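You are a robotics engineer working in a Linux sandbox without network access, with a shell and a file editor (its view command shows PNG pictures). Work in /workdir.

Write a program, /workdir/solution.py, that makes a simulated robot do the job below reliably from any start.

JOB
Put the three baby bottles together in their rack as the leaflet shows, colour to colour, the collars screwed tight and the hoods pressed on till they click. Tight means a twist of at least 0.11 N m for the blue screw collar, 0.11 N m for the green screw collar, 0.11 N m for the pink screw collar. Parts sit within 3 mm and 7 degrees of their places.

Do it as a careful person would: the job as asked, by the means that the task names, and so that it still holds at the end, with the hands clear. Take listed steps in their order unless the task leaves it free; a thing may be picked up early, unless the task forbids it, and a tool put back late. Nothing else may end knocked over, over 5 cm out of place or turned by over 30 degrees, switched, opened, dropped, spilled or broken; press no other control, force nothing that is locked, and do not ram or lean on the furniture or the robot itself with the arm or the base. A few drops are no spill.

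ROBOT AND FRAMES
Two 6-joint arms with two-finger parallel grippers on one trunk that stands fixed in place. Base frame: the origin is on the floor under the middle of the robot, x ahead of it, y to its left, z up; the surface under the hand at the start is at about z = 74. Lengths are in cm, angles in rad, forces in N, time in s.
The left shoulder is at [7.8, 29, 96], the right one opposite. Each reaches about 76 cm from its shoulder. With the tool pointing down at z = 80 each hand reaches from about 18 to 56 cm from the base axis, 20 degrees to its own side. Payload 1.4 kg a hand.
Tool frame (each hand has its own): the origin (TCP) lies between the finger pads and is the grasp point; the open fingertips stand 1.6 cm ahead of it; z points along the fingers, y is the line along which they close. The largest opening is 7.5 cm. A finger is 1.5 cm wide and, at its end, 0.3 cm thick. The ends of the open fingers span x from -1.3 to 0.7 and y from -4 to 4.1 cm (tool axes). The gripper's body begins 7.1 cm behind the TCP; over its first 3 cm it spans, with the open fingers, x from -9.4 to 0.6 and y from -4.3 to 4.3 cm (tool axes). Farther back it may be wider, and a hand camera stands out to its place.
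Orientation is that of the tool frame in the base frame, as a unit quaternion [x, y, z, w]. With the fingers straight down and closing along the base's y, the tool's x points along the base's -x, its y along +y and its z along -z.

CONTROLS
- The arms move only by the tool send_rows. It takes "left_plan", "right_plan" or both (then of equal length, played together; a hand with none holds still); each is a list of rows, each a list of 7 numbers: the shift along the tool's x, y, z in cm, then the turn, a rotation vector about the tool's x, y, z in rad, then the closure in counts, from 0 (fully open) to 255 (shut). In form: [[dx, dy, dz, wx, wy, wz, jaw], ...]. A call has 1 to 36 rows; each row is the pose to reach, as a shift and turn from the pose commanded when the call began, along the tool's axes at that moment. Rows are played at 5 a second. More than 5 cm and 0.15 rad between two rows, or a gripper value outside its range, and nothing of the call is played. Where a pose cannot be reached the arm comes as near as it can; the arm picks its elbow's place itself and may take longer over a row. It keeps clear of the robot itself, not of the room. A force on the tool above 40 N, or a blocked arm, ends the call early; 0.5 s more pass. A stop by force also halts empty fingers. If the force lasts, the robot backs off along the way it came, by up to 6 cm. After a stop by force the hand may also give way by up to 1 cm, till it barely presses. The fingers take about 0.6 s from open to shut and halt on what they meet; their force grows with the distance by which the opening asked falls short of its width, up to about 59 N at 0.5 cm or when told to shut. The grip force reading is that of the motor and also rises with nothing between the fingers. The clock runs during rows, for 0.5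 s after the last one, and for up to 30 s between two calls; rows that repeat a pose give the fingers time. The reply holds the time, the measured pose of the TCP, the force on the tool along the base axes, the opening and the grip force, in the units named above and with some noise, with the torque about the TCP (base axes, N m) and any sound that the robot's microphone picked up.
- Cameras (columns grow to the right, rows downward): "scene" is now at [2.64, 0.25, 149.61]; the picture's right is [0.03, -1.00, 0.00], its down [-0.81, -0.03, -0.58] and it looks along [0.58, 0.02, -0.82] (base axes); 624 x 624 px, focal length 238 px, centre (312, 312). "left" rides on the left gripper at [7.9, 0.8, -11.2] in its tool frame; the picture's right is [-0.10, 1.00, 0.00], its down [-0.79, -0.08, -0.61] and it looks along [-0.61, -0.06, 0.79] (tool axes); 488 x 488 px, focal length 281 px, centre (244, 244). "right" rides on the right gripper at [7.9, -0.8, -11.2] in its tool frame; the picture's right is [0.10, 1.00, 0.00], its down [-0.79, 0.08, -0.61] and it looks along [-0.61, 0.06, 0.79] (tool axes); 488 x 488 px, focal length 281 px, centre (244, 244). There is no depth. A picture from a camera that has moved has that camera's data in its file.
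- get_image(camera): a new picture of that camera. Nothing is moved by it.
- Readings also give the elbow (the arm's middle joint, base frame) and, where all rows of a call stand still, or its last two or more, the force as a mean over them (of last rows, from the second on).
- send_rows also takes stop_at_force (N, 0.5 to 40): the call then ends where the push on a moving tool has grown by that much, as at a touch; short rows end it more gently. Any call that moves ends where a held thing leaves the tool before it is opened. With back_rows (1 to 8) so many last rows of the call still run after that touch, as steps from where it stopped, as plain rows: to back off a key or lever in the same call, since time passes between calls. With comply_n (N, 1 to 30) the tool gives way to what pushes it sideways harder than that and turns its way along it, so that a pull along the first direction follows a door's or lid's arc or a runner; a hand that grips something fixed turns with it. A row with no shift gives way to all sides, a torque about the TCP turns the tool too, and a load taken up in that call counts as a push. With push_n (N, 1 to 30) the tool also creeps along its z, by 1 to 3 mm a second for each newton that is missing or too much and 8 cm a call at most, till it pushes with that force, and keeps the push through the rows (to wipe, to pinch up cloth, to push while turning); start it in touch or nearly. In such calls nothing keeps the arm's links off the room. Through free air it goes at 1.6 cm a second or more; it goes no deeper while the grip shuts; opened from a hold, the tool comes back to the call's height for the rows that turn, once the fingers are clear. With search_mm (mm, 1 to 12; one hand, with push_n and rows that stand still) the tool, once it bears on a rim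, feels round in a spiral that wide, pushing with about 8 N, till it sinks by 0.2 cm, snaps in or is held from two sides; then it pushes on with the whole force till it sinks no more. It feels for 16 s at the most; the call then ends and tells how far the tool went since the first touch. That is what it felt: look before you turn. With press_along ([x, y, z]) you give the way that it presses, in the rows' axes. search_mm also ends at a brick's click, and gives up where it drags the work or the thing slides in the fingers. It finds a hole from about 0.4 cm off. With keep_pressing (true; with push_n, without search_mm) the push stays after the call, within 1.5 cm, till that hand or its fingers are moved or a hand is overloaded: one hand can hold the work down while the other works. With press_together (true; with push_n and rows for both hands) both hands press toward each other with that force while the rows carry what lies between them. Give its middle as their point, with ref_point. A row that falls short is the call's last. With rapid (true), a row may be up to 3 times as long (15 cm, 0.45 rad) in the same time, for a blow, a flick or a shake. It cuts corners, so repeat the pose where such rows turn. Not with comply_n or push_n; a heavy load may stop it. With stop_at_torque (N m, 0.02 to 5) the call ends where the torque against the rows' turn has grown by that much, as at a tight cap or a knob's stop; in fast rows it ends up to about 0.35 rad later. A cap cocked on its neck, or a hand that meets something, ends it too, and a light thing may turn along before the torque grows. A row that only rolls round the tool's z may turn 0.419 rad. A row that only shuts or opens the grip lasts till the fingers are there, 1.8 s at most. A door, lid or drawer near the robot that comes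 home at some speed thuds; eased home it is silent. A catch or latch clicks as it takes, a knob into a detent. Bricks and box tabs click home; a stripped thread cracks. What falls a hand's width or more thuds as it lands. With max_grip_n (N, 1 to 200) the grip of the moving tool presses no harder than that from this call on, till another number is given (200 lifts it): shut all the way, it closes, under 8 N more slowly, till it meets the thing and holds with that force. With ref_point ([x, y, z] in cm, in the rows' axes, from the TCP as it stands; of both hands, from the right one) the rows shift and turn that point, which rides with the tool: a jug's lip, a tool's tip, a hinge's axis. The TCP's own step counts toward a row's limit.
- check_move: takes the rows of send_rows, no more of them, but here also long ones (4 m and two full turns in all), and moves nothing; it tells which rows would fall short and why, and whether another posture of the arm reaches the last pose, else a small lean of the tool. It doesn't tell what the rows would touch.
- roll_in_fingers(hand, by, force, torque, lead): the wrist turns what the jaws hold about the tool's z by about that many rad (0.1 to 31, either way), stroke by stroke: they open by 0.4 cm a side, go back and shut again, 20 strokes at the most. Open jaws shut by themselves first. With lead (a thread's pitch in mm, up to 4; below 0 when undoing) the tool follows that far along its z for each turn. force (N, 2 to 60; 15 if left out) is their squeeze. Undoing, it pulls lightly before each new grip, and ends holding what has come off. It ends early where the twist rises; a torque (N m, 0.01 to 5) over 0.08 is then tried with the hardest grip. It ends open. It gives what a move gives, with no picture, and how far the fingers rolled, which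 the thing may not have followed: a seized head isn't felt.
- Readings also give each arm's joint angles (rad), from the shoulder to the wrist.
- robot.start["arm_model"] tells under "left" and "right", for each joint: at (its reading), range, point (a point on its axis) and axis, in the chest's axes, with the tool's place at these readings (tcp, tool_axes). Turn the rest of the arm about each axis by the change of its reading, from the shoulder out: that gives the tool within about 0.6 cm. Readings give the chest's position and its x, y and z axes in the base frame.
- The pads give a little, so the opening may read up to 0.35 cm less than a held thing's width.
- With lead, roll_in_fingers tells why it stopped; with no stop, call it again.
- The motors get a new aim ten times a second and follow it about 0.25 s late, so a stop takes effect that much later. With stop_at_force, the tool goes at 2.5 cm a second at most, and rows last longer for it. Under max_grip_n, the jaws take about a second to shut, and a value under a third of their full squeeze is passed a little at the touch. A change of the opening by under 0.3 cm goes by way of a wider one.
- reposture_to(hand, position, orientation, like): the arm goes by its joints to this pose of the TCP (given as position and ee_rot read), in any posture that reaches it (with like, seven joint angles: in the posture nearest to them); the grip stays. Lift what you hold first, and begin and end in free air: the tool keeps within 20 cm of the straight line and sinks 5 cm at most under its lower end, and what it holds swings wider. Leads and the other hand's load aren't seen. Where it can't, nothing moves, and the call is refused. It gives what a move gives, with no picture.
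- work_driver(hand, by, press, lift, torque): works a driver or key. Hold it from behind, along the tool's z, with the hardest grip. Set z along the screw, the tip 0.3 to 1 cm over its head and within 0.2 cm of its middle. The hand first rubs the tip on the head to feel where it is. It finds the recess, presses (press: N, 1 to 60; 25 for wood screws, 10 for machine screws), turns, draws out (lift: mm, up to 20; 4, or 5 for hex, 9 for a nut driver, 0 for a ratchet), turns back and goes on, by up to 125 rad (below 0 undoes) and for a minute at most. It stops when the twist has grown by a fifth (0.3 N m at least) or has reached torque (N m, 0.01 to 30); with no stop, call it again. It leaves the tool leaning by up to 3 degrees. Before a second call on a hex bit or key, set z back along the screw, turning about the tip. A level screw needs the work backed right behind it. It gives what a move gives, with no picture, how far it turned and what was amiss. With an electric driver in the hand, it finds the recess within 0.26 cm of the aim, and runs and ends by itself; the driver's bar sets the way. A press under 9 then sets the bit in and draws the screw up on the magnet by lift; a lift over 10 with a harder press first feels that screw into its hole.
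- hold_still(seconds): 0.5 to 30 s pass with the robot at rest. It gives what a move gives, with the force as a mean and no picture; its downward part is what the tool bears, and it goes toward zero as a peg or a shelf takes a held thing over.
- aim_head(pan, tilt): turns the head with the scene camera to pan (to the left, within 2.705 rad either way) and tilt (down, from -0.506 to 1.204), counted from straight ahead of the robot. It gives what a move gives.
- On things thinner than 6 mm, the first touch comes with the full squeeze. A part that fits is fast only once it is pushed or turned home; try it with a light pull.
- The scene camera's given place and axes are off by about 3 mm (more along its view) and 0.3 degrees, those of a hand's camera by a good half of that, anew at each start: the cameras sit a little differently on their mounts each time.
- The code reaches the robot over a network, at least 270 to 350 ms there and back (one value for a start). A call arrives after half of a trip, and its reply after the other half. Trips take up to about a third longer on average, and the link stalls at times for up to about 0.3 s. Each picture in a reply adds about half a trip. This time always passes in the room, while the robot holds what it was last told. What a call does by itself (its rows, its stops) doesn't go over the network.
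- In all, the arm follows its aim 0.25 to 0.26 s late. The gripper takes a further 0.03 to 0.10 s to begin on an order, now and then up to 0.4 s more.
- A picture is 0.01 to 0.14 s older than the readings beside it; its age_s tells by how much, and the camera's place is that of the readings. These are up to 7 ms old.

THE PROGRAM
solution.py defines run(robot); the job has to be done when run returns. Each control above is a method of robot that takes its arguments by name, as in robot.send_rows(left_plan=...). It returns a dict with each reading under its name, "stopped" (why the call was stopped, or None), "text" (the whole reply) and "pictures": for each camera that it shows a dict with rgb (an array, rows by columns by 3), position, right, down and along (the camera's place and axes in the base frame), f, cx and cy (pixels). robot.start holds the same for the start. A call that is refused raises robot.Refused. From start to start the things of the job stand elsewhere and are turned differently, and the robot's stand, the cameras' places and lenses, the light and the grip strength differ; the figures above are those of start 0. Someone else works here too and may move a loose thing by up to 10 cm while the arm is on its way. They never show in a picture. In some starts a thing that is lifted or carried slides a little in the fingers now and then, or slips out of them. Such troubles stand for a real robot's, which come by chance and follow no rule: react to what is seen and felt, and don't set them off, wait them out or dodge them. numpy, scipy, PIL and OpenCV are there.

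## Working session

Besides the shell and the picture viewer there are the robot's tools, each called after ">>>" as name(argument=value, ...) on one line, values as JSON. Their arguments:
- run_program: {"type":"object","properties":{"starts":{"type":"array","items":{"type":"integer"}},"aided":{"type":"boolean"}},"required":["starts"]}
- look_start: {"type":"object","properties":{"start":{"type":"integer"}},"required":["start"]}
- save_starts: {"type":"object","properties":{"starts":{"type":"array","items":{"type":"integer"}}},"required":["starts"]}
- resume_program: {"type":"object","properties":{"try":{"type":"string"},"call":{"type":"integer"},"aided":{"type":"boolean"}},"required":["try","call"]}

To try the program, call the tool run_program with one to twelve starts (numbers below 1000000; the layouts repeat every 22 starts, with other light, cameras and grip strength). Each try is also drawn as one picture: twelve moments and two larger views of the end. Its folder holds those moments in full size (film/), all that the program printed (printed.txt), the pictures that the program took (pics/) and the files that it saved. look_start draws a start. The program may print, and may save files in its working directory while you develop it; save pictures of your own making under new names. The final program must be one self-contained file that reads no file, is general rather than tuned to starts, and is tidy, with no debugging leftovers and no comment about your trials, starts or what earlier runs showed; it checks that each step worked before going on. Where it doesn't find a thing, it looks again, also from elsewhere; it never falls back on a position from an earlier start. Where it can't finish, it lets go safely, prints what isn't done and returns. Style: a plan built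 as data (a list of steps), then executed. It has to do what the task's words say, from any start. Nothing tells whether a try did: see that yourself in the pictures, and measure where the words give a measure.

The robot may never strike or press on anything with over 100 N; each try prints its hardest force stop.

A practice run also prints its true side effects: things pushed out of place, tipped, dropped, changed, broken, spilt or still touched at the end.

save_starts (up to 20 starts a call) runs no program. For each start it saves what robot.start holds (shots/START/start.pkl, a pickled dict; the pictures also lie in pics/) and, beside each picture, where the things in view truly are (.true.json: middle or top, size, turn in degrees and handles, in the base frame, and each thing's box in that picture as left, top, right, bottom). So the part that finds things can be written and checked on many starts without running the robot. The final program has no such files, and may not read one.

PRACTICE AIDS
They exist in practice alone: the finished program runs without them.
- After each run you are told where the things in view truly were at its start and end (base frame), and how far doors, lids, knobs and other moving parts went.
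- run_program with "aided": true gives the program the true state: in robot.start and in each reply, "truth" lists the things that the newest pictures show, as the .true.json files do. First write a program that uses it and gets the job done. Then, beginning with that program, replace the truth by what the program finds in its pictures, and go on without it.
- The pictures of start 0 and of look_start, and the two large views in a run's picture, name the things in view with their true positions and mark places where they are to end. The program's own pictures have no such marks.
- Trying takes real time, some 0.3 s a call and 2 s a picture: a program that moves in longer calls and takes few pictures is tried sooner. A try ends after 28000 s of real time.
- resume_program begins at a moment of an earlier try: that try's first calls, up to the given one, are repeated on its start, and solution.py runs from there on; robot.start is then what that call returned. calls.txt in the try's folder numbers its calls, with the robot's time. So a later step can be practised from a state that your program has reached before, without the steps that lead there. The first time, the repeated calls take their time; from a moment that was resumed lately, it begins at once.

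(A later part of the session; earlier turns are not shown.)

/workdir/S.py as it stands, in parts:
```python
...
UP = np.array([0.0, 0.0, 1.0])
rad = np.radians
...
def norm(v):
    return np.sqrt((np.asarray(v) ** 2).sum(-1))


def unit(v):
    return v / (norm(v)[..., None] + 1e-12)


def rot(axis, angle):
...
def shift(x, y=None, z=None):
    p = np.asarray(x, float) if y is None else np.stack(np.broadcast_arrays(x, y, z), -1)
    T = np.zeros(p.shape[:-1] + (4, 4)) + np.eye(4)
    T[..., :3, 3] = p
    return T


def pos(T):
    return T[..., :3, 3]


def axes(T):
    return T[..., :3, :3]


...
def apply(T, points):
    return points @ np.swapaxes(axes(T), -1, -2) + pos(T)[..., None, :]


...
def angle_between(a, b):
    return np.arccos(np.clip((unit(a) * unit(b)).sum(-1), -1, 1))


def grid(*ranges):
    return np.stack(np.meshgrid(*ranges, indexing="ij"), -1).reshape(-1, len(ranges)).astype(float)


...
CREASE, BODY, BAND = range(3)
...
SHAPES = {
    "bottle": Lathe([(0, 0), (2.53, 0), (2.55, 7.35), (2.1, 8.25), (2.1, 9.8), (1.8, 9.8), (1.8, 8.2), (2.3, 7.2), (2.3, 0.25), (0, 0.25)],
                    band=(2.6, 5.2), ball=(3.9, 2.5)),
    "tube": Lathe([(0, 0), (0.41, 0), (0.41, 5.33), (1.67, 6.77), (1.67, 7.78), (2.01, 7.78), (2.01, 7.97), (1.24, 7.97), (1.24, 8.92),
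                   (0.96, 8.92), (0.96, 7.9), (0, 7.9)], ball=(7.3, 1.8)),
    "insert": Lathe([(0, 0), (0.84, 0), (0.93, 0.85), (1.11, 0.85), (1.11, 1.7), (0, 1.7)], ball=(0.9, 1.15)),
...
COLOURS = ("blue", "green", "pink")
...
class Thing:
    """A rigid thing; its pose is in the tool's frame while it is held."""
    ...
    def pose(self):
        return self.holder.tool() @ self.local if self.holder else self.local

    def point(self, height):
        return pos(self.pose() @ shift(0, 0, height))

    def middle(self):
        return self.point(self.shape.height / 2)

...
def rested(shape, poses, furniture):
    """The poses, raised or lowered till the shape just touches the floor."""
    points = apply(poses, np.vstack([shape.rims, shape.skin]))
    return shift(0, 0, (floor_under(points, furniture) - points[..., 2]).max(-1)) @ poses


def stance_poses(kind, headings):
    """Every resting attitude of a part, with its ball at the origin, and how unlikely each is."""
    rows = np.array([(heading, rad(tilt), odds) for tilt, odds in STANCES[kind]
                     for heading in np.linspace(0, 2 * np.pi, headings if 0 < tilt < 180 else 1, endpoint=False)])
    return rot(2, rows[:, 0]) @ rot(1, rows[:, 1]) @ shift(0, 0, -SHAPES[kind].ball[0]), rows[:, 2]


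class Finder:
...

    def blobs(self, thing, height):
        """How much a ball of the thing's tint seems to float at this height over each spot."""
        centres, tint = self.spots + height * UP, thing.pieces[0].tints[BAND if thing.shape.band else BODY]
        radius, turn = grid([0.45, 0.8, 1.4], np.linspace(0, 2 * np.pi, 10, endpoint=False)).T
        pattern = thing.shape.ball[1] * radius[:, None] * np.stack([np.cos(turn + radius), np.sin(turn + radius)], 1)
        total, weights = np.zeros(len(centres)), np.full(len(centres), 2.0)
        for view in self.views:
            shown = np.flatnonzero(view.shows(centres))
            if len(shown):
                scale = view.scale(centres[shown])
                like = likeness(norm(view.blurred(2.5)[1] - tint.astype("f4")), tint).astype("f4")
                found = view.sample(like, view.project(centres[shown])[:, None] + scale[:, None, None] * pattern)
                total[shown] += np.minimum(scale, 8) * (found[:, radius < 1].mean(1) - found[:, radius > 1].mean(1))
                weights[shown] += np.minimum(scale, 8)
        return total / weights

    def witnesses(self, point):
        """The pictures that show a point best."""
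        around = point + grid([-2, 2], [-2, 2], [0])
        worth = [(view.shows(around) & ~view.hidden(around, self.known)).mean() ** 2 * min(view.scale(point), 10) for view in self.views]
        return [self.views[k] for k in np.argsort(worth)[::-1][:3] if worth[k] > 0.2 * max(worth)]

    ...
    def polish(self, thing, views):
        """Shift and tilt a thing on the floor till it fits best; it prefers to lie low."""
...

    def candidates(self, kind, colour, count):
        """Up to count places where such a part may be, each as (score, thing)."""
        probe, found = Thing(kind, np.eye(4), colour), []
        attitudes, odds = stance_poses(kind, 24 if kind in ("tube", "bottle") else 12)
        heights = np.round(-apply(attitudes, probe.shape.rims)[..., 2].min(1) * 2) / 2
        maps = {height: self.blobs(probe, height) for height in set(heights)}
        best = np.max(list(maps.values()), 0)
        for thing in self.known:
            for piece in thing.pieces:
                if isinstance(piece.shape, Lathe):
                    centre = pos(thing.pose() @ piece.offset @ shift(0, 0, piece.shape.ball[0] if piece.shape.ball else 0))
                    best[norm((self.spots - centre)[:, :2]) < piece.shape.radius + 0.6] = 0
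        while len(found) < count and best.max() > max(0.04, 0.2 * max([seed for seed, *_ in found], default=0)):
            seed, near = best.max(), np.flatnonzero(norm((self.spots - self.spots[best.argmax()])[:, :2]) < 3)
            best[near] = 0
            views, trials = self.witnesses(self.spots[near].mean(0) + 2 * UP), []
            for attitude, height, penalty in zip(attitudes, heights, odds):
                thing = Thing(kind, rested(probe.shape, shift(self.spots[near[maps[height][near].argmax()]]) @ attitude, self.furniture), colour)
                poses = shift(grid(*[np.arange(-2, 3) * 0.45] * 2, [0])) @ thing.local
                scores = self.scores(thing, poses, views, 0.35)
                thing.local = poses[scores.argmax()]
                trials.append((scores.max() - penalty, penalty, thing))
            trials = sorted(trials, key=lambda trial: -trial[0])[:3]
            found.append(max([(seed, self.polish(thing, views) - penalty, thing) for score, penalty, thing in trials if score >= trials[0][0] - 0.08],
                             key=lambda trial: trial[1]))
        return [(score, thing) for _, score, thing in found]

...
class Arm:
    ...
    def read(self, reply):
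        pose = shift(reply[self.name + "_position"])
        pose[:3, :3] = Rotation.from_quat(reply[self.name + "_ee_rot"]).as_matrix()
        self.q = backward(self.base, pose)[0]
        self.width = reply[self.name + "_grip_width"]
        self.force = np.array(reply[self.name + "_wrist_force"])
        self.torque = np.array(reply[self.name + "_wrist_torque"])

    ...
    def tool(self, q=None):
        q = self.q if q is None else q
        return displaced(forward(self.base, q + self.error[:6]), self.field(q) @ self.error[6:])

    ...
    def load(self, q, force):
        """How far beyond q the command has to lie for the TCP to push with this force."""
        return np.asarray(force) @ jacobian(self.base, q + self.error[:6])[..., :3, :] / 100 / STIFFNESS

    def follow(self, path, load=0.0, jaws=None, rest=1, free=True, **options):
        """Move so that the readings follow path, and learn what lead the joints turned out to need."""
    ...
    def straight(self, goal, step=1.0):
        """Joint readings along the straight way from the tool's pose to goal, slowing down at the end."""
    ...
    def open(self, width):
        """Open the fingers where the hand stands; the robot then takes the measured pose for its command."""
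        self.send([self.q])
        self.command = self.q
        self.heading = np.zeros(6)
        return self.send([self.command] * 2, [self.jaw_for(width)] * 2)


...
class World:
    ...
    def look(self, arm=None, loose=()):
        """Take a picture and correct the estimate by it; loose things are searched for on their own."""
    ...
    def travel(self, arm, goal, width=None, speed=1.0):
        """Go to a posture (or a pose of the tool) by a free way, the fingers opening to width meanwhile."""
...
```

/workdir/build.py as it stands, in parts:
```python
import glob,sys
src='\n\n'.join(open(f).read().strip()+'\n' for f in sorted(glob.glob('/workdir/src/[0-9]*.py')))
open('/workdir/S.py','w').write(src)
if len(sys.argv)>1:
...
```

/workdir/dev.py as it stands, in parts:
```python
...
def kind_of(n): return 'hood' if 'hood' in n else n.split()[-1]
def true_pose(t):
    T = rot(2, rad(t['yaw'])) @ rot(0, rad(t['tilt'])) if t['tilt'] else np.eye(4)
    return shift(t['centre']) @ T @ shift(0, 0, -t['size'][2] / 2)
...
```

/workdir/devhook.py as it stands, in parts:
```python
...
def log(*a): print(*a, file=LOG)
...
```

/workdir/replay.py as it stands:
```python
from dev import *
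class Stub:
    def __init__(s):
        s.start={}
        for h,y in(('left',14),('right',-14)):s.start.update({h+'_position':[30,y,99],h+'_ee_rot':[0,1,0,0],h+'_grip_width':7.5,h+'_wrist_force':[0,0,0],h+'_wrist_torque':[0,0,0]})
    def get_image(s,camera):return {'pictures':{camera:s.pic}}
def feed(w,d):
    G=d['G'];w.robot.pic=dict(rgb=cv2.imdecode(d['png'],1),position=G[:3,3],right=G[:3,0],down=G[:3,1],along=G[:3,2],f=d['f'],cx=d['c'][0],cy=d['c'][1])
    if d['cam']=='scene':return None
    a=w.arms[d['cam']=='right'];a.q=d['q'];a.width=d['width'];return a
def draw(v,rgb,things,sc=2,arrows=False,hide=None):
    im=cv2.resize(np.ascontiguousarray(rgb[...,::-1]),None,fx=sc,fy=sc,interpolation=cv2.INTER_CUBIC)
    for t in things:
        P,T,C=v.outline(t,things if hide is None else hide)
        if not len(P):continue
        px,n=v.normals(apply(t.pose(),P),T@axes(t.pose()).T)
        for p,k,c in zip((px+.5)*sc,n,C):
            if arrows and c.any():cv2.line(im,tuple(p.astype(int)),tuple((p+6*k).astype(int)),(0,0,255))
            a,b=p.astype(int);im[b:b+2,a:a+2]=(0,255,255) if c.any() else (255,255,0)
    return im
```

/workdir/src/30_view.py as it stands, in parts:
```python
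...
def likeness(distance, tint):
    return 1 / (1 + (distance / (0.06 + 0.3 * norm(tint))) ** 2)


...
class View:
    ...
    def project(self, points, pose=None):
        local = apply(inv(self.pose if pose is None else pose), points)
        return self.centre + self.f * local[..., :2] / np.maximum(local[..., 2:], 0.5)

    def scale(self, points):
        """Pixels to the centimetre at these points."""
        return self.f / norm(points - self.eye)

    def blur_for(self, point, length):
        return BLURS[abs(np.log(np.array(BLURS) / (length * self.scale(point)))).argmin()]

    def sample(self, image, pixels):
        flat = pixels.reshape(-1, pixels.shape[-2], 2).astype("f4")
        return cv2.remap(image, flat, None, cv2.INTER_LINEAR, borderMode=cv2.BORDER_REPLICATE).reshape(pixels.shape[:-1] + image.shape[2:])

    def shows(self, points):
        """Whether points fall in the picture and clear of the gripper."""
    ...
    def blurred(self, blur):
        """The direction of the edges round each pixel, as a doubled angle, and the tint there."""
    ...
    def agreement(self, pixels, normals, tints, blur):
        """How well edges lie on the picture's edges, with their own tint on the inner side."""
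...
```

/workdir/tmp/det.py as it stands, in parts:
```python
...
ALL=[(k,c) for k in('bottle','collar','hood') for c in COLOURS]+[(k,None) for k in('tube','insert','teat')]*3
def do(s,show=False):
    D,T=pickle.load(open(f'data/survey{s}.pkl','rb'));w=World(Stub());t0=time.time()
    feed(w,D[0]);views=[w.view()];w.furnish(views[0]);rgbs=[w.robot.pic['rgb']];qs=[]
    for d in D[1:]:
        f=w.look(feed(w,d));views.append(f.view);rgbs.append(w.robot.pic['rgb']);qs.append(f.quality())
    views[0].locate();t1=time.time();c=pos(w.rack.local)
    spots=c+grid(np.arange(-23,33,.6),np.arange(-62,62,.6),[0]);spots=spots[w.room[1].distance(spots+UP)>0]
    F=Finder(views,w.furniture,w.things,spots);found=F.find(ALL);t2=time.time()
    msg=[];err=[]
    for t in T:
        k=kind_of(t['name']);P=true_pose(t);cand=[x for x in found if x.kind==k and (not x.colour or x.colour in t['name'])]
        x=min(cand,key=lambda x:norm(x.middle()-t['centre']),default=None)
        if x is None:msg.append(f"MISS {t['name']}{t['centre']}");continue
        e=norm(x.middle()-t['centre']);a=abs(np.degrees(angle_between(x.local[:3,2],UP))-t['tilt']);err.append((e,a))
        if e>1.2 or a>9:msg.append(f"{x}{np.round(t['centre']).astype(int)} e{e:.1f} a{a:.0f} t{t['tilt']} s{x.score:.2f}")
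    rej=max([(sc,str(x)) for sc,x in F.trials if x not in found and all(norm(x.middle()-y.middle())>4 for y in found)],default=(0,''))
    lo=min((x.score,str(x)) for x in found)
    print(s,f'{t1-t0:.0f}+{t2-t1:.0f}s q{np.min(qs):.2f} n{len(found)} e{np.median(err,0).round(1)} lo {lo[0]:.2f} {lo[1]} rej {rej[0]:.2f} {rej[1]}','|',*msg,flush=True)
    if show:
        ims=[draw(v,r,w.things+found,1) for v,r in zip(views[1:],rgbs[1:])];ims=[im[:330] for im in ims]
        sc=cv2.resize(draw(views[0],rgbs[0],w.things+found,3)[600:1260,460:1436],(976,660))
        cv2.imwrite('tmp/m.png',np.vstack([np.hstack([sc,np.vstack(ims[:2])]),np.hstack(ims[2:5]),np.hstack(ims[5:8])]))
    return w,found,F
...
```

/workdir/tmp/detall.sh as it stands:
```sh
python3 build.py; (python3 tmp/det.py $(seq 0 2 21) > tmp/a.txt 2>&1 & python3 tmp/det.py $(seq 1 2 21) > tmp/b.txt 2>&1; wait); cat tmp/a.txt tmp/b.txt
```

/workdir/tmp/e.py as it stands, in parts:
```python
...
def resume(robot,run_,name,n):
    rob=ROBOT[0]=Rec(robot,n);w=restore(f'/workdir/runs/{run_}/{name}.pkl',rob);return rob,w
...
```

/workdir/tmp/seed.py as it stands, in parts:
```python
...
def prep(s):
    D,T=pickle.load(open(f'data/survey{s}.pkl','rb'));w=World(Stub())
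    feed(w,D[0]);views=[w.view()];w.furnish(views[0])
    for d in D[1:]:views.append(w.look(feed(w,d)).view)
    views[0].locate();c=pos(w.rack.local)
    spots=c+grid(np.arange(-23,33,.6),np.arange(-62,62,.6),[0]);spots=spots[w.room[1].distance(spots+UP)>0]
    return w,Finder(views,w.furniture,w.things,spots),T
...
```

```bash
cd /workdir; cat > tmp/seed2.py <<'E'
from seed import *
import collections
def feats(F,thing,height):
    centres,tint=F.spots+height*UP,thing.pieces[0].tints[BAND if thing.shape.band else BODY]
    turn=np.linspace(0,2*np.pi,12,endpoint=False);N=np.stack([np.cos(turn),np.sin(turn)],1)
    tot=np.zeros((4,len(centres)));W=np.full(len(centres),2.)
    for v in F.views:
        sh=np.flatnonzero(v.shows(centres))
        if not len(sh):continue
        sc=v.scale(centres[sh]);px=v.project(centres[sh])[:,None];R=(thing.shape.ball[1]*sc)[:,None,None]*N
        like=likeness(norm(v.blurred(2.5)[1]-tint.astype('f4')),tint).astype('f4')
        a,b,c=(v.sample(like,px+k*R) for k in(.45,.8,1.4));cs=(a+b)/2-c
        blur=v.blur_for(centres[sh[len(sh)//2]],.2*thing.shape.ball[1])
        ag=v.agreement(px+R,N,thing.pieces[0].tints[BODY],blur)
        wv=np.minimum(sc,8);W[sh]+=wv
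        tot[:,sh]+=wv*np.stack([cs.mean(1),np.minimum(cs[:,:6],cs[:,6:]).mean(1),ag.mean(1),np.minimum(ag[:,:6],ag[:,6:]).mean(1)])
    return tot/W
V={'cs':lambda f:f[0],'csmin':lambda f:f[1],'ag':lambda f:f[2],'agmin':lambda f:f[3],'cs+ag':lambda f:f[0]+f[2],'min+min':lambda f:f[1]+f[3],'cs+agmin':lambda f:f[0]+f[3],'csmin+ag':lambda f:f[1]+f[2]}
R=collections.defaultdict(list)
for s in map(int,sys.argv[2:]):
    w,F,T=prep(s)
    parts=[Thing(kind_of(t['name']),true_pose(t),t['name'].split()[0] if kind_of(t['name']) in('bottle','collar','hood') else None) for t in T]
    cen=np.array([p.point(p.shape.ball[0]) for p in parts]+[pos(t.local@pc.offset) for t in w.furniture for pc in t.pieces[1:]])
    d=norm(F.spots[:,None,:2]-cen[:,:2]);cache={}
    for i,p in enumerate(parts):
        if p.kind not in('bottle','teat','tube'):continue
        h=round(cen[i,2]-74.4) if p.kind=='bottle' else {'teat':1,'tube':2}[p.kind]
        key=(str(p),h)
        if key not in cache:cache[key]=feats(F,p,h)
        for n,fn in V.items():
            m=fn(cache[key]);me=m[d[:,i]<(1.8 if p.kind!='tube' else 2.5)].max(initial=-1);b=np.where(d.min(1)<3.1,-9,m);r=0
            while b.max()>me and r<20:b[norm(F.spots-F.spots[b.argmax()])<3]=-9;r+=1
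            R[p.kind,n].append(r)
pickle.dump(R,open(sys.argv[1],'wb'))
E
(python3 tmp/seed2.py tmp/r0.pkl $(seq 0 2 21) & python3 tmp/seed2.py tmp/r1.pkl $(seq 1 2 21); wait); python3 - <<'E'
import pickle,numpy as np
A,B=[pickle.load(open(f'/workdir/tmp/r{i}.pkl','rb')) for i in(0,1)]
for k in A:print(k,np.sort(A[k]+B[k])[::-1][:14])
E
```

```text
('bottle', 'cs') [12  7  5  4  4  3  3  2  2  2  2  1  1  1]
('bottle', 'csmin') [20 20 20 20 20 20 12 11  9  9  8  5  4  4]
('bottle', 'ag') [20 20 20 20 20 20 20 13 12 11 10  9  8  7]
('bottle', 'agmin') [20 20 20 20 20 20 20 20 20 20 20 19 17 14]
('bottle', 'cs+ag') [3 3 3 3 2 2 2 2 2 1 1 1 1 1]
('bottle', 'min+min') [20 20 17 16 15 14 12 11 11 10 10  9  9  8]
('bottle', 'cs+agmin') [8 7 6 4 3 2 2 2 2 2 1 1 1 1]
('bottle', 'csmin+ag') [20 20 17 10  9  8  8  8  6  5  5  4  4  4]
('tube', 'cs') [20  8  6  5  5  4  3  3  3  2  2  2  2  1]
('tube', 'csmin') [20 17 16 14 11  6  6  3  3  3  3  2  2  2]
('tube', 'ag') [12 10  4  3  2  2  1  1  1  1  1  1  1  1]
('tube', 'agmin') [20 12  7  5  3  3  2  2  2  1  1  1  1  1]
('tube', 'cs+ag') [13  7  6  3  3  2  2  1  1  1  0  0  0  0]
('tube', 'min+min') [20 20 20  5  5  5  4  3  3  2  2  2  1  1]
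('tube', 'cs+agmin') [17  9  7  4  3  2  2  1  1  1  1  1  1  1]
('tube', 'csmin+ag') [20 13 13  5  2  2  2  2  1  1  1  1  0  0]
('teat', 'cs') [20 20 20 15 10  9  5  4  3  2  1  1  1  1]
('teat', 'csmin') [20 15 13 12  9  8  6  5  4  3  3  1  1  1]
('teat', 'ag') [6 3 2 1 1 1 1 0 0 0 0 0 0 0]
('teat', 'agmin') [10  6  5  4  4  2  1  1  1  1  1  1  1  1]
('teat', 'cs+ag') [15  6  4  3  2  1  1  1  1  1  1  1  0  0]
('teat', 'min+min') [20 10  9  9  8  7  6  5  3  2  1  1  1  1]
('teat', 'cs+agmin') [10 10 10  6  5  2  2  2  2  2  1  1  1  1]
('teat', 'csmin+ag') [20  9  5  5  3  2  2  1  1  1  1  1  0  0]
```

```bash
cd /workdir; python3 - <<'E'
s=open('src/45_find.py').read()
a=s.index('    def blobs(');b=s.index('    def witnesses(')
s=s[:a]+'''    def blobs(self, thing, height):
        """How much a ball of the thing's tint seems to float at this height over each spot."""
        centres, tints = self.spots + height * UP, thing.pieces[0].tints
        tint = tints[BAND if thing.shape.band else BODY].astype("f4")
        turns = np.linspace(0, 2 * np.pi, 12, endpoint=False)
        normals = np.stack([np.cos(turns), np.sin(turns)], 1)
        total, weights = np.zeros(len(centres)), np.full(len(centres), 2.0)
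        for view in self.views:
            shown = np.flatnonzero(view.shows(centres))
            if len(shown):
                scale, pixels = view.scale(centres[shown]), view.project(centres[shown])[:, None]
                rim = thing.shape.ball[1] * scale[:, None, None] * normals
                like = likeness(norm(view.blurred(2.5)[1] - tint), tint).astype("f4")
                filled = sum(share * view.sample(like, pixels + part * rim) for part, share in ((0.45, 0.35), (0.8, 0.35), (1.4, -0.7)))
                rimmed = view.agreement(pixels + rim, normals, tints[BODY], view.blur_for(centres[shown].mean(0), 0.2 * thing.shape.ball[1]))
                total[shown] += np.minimum(scale, 8) * (filled + rimmed).mean(1)
                weights[shown] += np.minimum(scale, 8)
        return total / weights

'''+s[b:]
a=s.index('    def candidates(')
s=s[:a]+'''    def taken(self, points, radius):
        """Whether a ball of this radius at each point would sit in a known thing."""
        taken = np.zeros(points.shape[:-1], bool)
        for thing in self.known:
            for piece in thing.pieces:
                if isinstance(piece.shape, Lathe):
                    height, size = piece.shape.ball or (2.0, piece.shape.radius)
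                    taken |= norm(points - pos(thing.pose() @ piece.offset @ shift(0, 0, height))) < 0.7 * (size + radius)
        return taken

    def best_at(self, kind, colour, centres):
        """The best fit of a part whose ball is about over the centre given for each of its stances, with its score."""
        views, trials = self.witnesses(centres.mean(0) + 2 * UP), []
        for attitude, odds, centre in zip(*stance_poses(kind), centres):
            thing = Thing(kind, rested(SHAPES[kind], shift(centre) @ attitude, self.furniture), colour)
            poses = shift(grid(*[np.arange(-2, 3) * 0.2 * thing.shape.ball[1]] * 2, [0])) @ thing.local
            scores = self.scores(thing, poses, views, 0.35)
            thing.local = poses[scores.argmax()]
            trials.append((scores.max() - odds, odds, thing))
        trials = sorted(trials, key=lambda trial: -trial[0])[:4]
        return max(((self.polish(thing, views) - odds, thing) for score, odds, thing in trials if score >= trials[0][0] - 0.08),
                   key=lambda trial: trial[0])

    def find(self, kind, colour, count=1, least=0.36):
        """Up to count parts of one sort."""
        probe, trials = Thing(kind, np.eye(4), colour), []
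        heights = np.round(-apply(stance_poses(kind)[0], probe.shape.rims)[..., 2].min(1) * 2) / 2
        maps = {height: self.blobs(probe, height) * ~self.taken(self.spots + height * UP, probe.shape.ball[1]) for height in set(heights)}
        best = np.max(list(maps.values()), 0)
        for _ in range(6 + 4 * count):
            if best.max() < 0.05 or sum(score > 0.58 for score, _ in trials) >= count:
                break
            near = np.flatnonzero(norm((self.spots - self.spots[best.argmax()])[:, :2]) < 2.5)
            best[near] = 0
            score, thing = self.best_at(kind, colour, self.spots[[near[maps[height][near].argmax()] for height in heights]])
            ball = thing.point(thing.shape.ball[0])
            rivals = [trial for trial in trials if norm(trial[1].point(thing.shape.ball[0]) - ball) < 1.5 * thing.shape.ball[1]
                      or norm(trial[1].middle() - thing.middle()) < 2]
            thing.score = score
            if score > max([least] + [rival for rival, _ in rivals]) and not self.taken(ball, thing.shape.ball[1]):
                trials = [trial for trial in trials if trial not in rivals] + [(score, thing)]
        trials.sort(key=lambda trial: -trial[0])
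        self.trials = getattr(self, "trials", []) + trials
        self.known += [thing for _, thing in trials[:count]]
        return [thing for _, thing in trials[:count]]
'''
s=s.replace("def stance_poses(kind, headings):","def stance_poses(kind):").replace("2 * np.pi, headings if 0 < tilt < 180 else 1,",'2 * np.pi, 24 if 0 < tilt < 180 else 1,')
open('src/45_find.py','w').write(s)
s=open('tmp/det.py').read()
s=s.replace("found=F.find(ALL)","found=[x for k in('collar','hood','insert','bottle','teat','tube') for c_ in (COLOURS if k in('collar','hood','bottle') else [None]) for x in F.find(k,c_,1 if c_ else 3)]")
s=s.replace("    rej=max","    for x in found:\n        r=min(norm(x.middle()[:2]-[6,30]),norm(x.middle()[:2]-[6,-30]));tl=np.degrees(angle_between(x.local[:3,2],UP))\n        if x.colour=='pink' and x.kind!='bottle' and (r>68 or tl>25):msg.append(f'[{x} r{r:.1f} t{tl:.0f}]')\n    rej=max")
open('tmp/det.py','w').write(s)
s=open('build.py').read()
s=s.replace("glob.glob('/workdir/src/[0-9]*.py')","glob.glob('/workdir/'+os.environ.get('SRC','src')+'/[0-9]*.py')").replace("import glob,sys","import glob,sys,os").replace("open('/workdir/S.py','w')","if 'SRC' not in os.environ: open('/workdir/S.py','w')")
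open('build.py','w').write(s)
E
bash tmp/detall.sh
cat tmp/x1.py > tmp/e.py; cat >> tmp/e.py <<'E'
def run(robot):
    rob,w=resume(robot,'020_start0','far',296);L,R=w.arms
    h=near(w,'hood',74.5,-55.2);out=unit((h.middle()-R.base)*[1,1,0]);az=np.arctan2(out[1],out[0])
    cam=np.array([7.9,-.8,-11.2])
    for lean in (65,):
        T=rot(2,az-.03)@rot(1,np.pi-rad(lean))
        at=lambda z:shift(R.base*[1,1,0]+axes(rot(2,az-.03))[:,0]*53+UP*(74+z))@T@shift(-cam)
        w.travel(R,at(5.5),0.);w.look(R)
        for z in (4,3,2.5,2,1.5,1,.5,0,-.5):
            R.follow(R.straight(at(z),.5),free=z>2.8)
            log('CAM',z,apply(R.tool(),cam[None])[0],np.degrees(np.arccos(-R.tool()[2,2])),R.force,R.torque)
        w.look(R);log('CAM',apply(R.tool(),cam[None])[0])
        R.follow(R.straight(at(6),1))
E
SRC=src_v1 python3 build.py tmp/e.py
```

```text
0 2+16s q0.58 n18 e[0.4 0. ] lo 0.48 pink bottle rej 0.00  | [pink hood r73.2 t0]
2 2+15s q0.61 n18 e[0.2 0. ] lo 0.51 tube rej 0.38 pink bottle |
4 2+16s q0.56 n18 e[0.4 0. ] lo 0.56 tube rej 0.00  | insert[38 50 75] e0.4 a169 t0 s0.71
6 2+22s q0.80 n18 e[0.4 0.5] lo 0.41 tube rej 0.00  | insert[37 42 75] e0.5 a178 t0 s0.52
8 2+25s q0.70 n18 e[0.3 0. ] lo 0.50 teat rej 0.00  |
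10 2+23s q0.71 n18 e[0.3 0.8] lo 0.48 green bottle rej 0.00  |
12 2+28s q0.76 n18 e[0.3 0. ] lo 0.43 green bottle rej 0.00  |
14 2+21s q0.72 n18 e[0.6 0.3] lo 0.45 tube rej 0.00  |
16 2+19s q0.60 n18 e[0.3 0.2] lo 0.45 teat rej 0.00  | green hood[ 28 -34  77] e0.4 a12 t17 s0.72
18 2+21s q0.73 n18 e[0.3 0.3] lo 0.47 pink bottle rej 0.00  | green collar[ 32 -28  76] e0.2 a9 t13 s0.85
20 2+20s q0.63 n18 e[0.5 0.2] lo 0.53 tube rej 0.00  |
1 2+24s q0.79 n17 e[0.3 0. ] lo 0.39 pink bottle rej 0.00  | blue bottle[35 38 79] e21.4 a2 t0 s0.51 tube[64 31 75] e18.8 a8 t78 s0.39 green bottle[50 23 80] e20.4 a0 t0 s0.48 pink bottle[38  7 80] e32.0 a0 t0 s0.39
3 2+19s q0.55 n18 e[0.6 0.5] lo 0.54 tube rej 0.00  |
5 2+21s q0.72 n18 e[0.8 0.8] lo 0.51 tube rej 0.00  |
7 2+25s q0.61 n18 e[0.4 0.9] lo 0.50 green bottle rej 0.00  | insert[62 45 75] e0.8 a114 t180 s0.68 [pink hood r26.8 t180]
9 2+24s q0.60 n18 e[0.4 0. ] lo 0.50 green bottle rej 0.00  |
11 2+14s q0.69 n18 e[0.5 0. ] lo 0.58 green bottle rej 0.00  |
13 2+20s q0.63 n18 e[0.7 0.8] lo 0.52 pink bottle rej 0.00  |
15 2+19s q0.76 n18 e[0.6 0.1] lo 0.53 pink bottle rej 0.00  | green hood[ 39 -51  77] e0.4 a11 t17 s0.68
17 2+22s q0.56 n18 e[0.5 0. ] lo 0.40 tube rej 0.00  |
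19 2+24s q0.71 n18 e[0.5 0.1] lo 0.44 pink bottle rej 0.00  |
21 2+25s q0.75 n18 e[0.5 0.3] lo 0.50 pink bottle rej 0.00  |
```

>>> resume_program(try="020_start0", call=296, aided=true)

```text
start 0: the program ran to its end; ended at 501 s after 13 calls; force stops 0; side effects: none; picture: runs/024_start0/film.png
truly, at the start (base frame, cm): blue baby bottle middle [49.1, 46.9, 78.9], turned -101.0 degrees; vent tube middle [47.9, 34.0, 76.1], turned 148.0 degrees; vent insert middle [42.9, 20.4, 75.7], turned 146.0 degrees; bottle teat middle [45.8, -20.5, 77.1], turned -33.0 degrees; green baby bottle middle [76.5, 29.6, 78.9], turned -33.0 degrees; vent tube middle [36.0, 36.6, 76.0], turned 159.0 degrees; vent insert middle [35.5, 19.9, 75.7], turned 39.0 degrees; bottle teat middle [36.2, -40.1, 77.1], turned 78.0 degrees; pink baby bottle middle [37.7, -3.5, 78.9], turned -147.0 degrees; vent tube middle [33.4, 42.5, 75.3], turned 111.0 degrees; vent insert middle [53.8, 26.1, 75.7], turned 56.0 degrees; bottle teat middle [62.0, -7.3, 76.3], turned 125.0 degrees; blue screw collar middle [45.6, -51.4, 75.3], turned 6.0 degrees; blue teat hood middle [45.3, -41.1, 77.2], turned -123.0 degrees; green screw collar middle [46.6, -31.8, 76.1], turned 138.0 degrees; green teat hood middle [62.2, -35.2, 77.2], turned -79.0 degrees
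truly, at the end (base frame, cm): blue baby bottle middle [49.1, 46.9, 78.9], turned -101.0 degrees; vent tube middle [47.9, 34.0, 76.1], turned 148.0 degrees; bottle teat middle [51.3, -11.2, 87.1], turned -147.0 degrees; green baby bottle middle [76.5, 29.6, 78.9], turned -33.0 degrees; vent insert middle [35.5, 19.9, 75.7], turned 39.0 degrees; bottle teat middle [36.2, -40.1, 77.1], turned 78.0 degrees; pink baby bottle middle [51.2, -11.3, 79.7], turned 51.0 degrees; vent tube middle [33.4, 42.5, 75.3], turned 111.0 degrees; vent insert middle [53.8, 26.1, 75.7], turned 56.0 degrees; bottle teat middle [62.0, -7.3, 76.3], turned 125.0 degrees; blue screw collar middle [45.6, -51.4, 75.3], turned 6.0 degrees; blue teat hood middle [45.3, -41.1, 77.2], turned -123.0 degrees; green screw collar middle [46.6, -31.8, 76.1], turned 138.0 degrees; green teat hood middle [62.2, -35.2, 77.2], turned -79.0 degrees; pink screw collar middle [51.2, -11.3, 84.8], turned -88.0 degrees; pink teat hood middle [74.5, -55.2, 76.4], turned -82.0 degrees
```

```bash
cd /workdir; d=$(ls -d runs/* | tail -1); grep -E "CAM|LOOK|!!" $d/log.txt | cut -c1-170
```

```text
  #298 LOOK q=0.99 n=72 r dp [-0.34  0.51 -0.44] dw [0.4 0.4 0.2]
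CAM 4 [ 55.39 -49.46  77.85] 64.80862708015312 [-10.3   3.5   2.2] [0.1  0.1  0.05]
CAM 3 [ 55.15 -49.81  76.88] 64.72937129411284 [-3.4  2.4  4.1] [0.12 0.09 0.02]
CAM 2.5 [ 55.3  -49.83  76.52] 65.33203655606773 [-0.7  0.2  3.4] [-0.05  0.16 -0.01]
CAM 2 [ 55.23 -49.79  76.  ] 65.2426790831959 [-2.6  0.6  3.9] [0.   0.09 0.07]
CAM 1.5 [ 55.39 -49.95  75.83] 65.82065433159545 [-9.2  4.2  5.1] [0.06 0.27 0.03]
CAM 1 [ 55.66 -49.7   75.81] 66.00751593400076 [-13.    3.5   5.6] [0.11 0.44 0.13]
CAM 0.5 [ 55.49 -49.96  75.78] 65.98221426888837 [-4.   2.   9.7] [ 0.4   1.24 -0.1 ]
CAM 0 [ 55.95 -49.79  75.77] 66.51427555621963 [-14.5   4.4  12.4] [0.53 1.36 0.15]
CAM -0.5 [ 55.8  -50.08  75.76] 66.49503175614882 [-5.   3.6 12.4] [ 0.59  1.87 -0.08]
  #308 LOOK q=0.98 n=63 r dp [-0.07 -0.09  0.07] dw [-0.   0.2  0. ]
CAM [ 55.74 -50.19  75.86]
```

```bash
cd /workdir; ls runs/018_start0 | head -20; grep -n "def turn\|def stroke\|def screw" -A22 runs/018_start0/*.py 2>/dev/null | tail -32; grep -v LOOK runs/018_start0/log.txt | tail -22 | cut -c1-210; python3 tmp/det.py 1
```

```text
calls.pkl
calls.txt
film
film.png
log.txt
pics
printed.txt
snap
solution.py
turn0.pkl
turn1.pkl
turn2.pkl
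turn3.pkl
turn4.pkl
turn5.pkl
65:def turn_matrix(w):
66-    return Rotation.from_rotvec(np.reshape(w, (-1, 3))).as_matrix().reshape(np.shape(w) + (3,))
67-
68-
69:def turn_vector(R):
70-    return Rotation.from_matrix(R.reshape(-1, 3, 3)).as_rotvec().reshape(R.shape[:-1])
71-
72-
73-def displaced(T, d):
74-    """T shifted by d[:3] and turned about its own origin by d[3:], in its parent's axes."""
75-    out = shift(pos(T) + d[..., :3])
76-    out[..., :3, :3] = turn_matrix(d[..., 3:]) @ axes(T)
77-    return out
78-
79-
80-def difference(A, B):
81-    """The displacement that takes A to B."""
82-    return np.concatenate([pos(B) - pos(A), turn_vector(axes(B) @ np.swapaxes(axes(A), -1, -2))], -1)
83-
84-
85-def along(point, axis):
86-    """A pose at point whose z lies along axis."""
87-    return shift(point) @ rot(2, np.arctan2(axis[..., 1], axis[..., 0])) @ rot(1, np.arccos(np.clip(axis[..., 2], -1, 1)))
88-
89-
90-def angle_between(a, b):
91-    return np.arccos(np.clip((unit(a) * unit(b)).sum(-1), -1, 1))
  #266 t=427.9 r 6r at [ 50.84 -11.91  84.53] miss [-0.3  -0.14 -1.18] dq [  0  13  23 -15  -9 -49] F [ 5.7 -0.3 17.3] T [0.14 0.08 0.45] w 5.03
    TR teat [51.2, -11.4, 87.1] 92 0; bottle [51.2, -11.4, 79.7] -73 0; collar [51.2, -11.4, 84.8] 149 0;
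  #268 t=430.6 r 6r at [ 50.77 -11.65  84.53] miss [-0.27  0.01 -1.19] dq [ -1  15  20 -21 -20 -47] F [ 3.5 -0.1 16.2] T [ 0.16 -0.13  0.42] w 5.02
    TR teat [51.2, -11.3, 87.1] 57 0; bottle [51.2, -11.3, 79.7] -107 0; collar [51.2, -11.3, 84.8] 115 0;
  #270 t=433.5 r 6r at [ 50.76 -11.37  84.4 ] miss [-0.27  0.15 -1.31] dq [  3  30  -3  -8 -20 -61] F [-3.6 -2.8 20.2] T [ 0.19 -0.21  0.39] w 5.02
    TR teat [51.3, -11.2, 87.1] 24 0; bottle [51.2, -11.3, 79.7] -140 0; collar [51.2, -11.3, 84.8] 82 0;
  #272 t=436.4 r 6r at [ 50.82 -11.04  84.39] miss [-0.29  0.35 -1.33] dq [  6  35 -14  -4 -14 -52] F [-4.7 -5.  19.7] T [ 0.28 -0.37  0.44] w 5.02
    TR teat [51.3, -11.2, 87.1] -11 1; bottle [51.2, -11.2, 79.7] -175 1; collar [51.2, -11.2, 84.8] 47 1;
MARK turn4 276
  #277 t=445.9 r 19r at [ 51.02 -11.43  85.31] miss [-0.26  0.37 -0.41] dq [  8  14 -11   9  -1   4] F [-13.3  -3.7  -0.5] T [-0.04 -0.06 -0.08] w 6.72
  #279 t=448.2 r 3r at [ 51.29 -11.59  85.95] miss [0.07 0.16 0.3 ] dq [  3   0 -13  10   0 -13] F [-7.6 -2.  -1.2] T [-0.04 -0.08 -0.06] w 6.72
  #280 t=449.7 r 3r at [ 51.13 -11.63  85.37] miss [-0.11  0.12 -0.3 ] dq [ 3  6  0  0  0 -5] F [-5.2 -0.5  0.8] T [-0.04 -0.02  0.12] w 6.72
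    TR teat [51.0, -11.2, 87.1] -11 0; bottle [51.2, -11.3, 79.7] -174 0; collar [51.2, -11.2, 84.8] 48 0;
  #284 t=456.2 r 6r at [ 50.94 -11.8   84.65] miss [-0.14 -0.07 -1.02] dq [  1  15  12 -10  -5 -42] F [ 5.9 -0.3 18.6] T [0.05 0.06 0.37] w 4.88
    TR teat [51.1, -11.4, 87.1] -44 0; bottle [51.2, -11.5, 79.7] 153 0; collar [51.2, -11.5, 84.8] 14 0;
  #286 t=458.9 r 6r at [ 50.85 -11.68  84.64] miss [-0.13 -0.07 -1.04] dq [ -1  11  21 -24 -12 -43] F [ 3.1 -1.  16.3] T [0.13 0.07 0.46] w 4.88
    TR teat [51.0, -11.3, 87.1] -78 0; bottle [51.1, -11.5, 79.7] 119 0; collar [51.1, -11.5, 84.8] -19 0;
  #288 t=461.7 r 6r at [ 50.99 -11.27  84.57] miss [ 0.02  0.2  -1.1 ] dq [  1  34 -19  -3 -20 -64] F [-5.8 -4.2 20.5] T [ 0.27 -0.35  0.54] w 4.88
    TR teat [51.3, -11.0, 87.1] -111 1; bottle [51.2, -11.2, 79.7] 86 1; collar [51.3, -11.1, 84.8] -53 1;
  #290 t=464.5 r 6r at [ 51.   -11.16  84.62] miss [-0.04  0.19 -1.06] dq [  2  29 -12 -12 -11 -64] F [-4.4 -4.3 20.7] T [ 0.32 -0.39  0.52] w 4.88
    TR teat [51.4, -11.1, 87.2] -146 1; bottle [51.2, -11.2, 79.7] 51 1; collar [51.3, -11.2, 84.8] -87 1;
MARK turn5 294
1 2+23s q0.79 n17 e[0.3 0. ] lo 0.39 pink bottle rej 0.00  | blue bottle[35 38 79] e21.4 a2 t0 s0.51 tube[64 31 75] e18.8 a8 t78 s0.39 green bottle[50 23 80] e20.4 a0 t0 s0.48 pink bottle[38  7 80] e32.0 a0 t0 s0.39
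```

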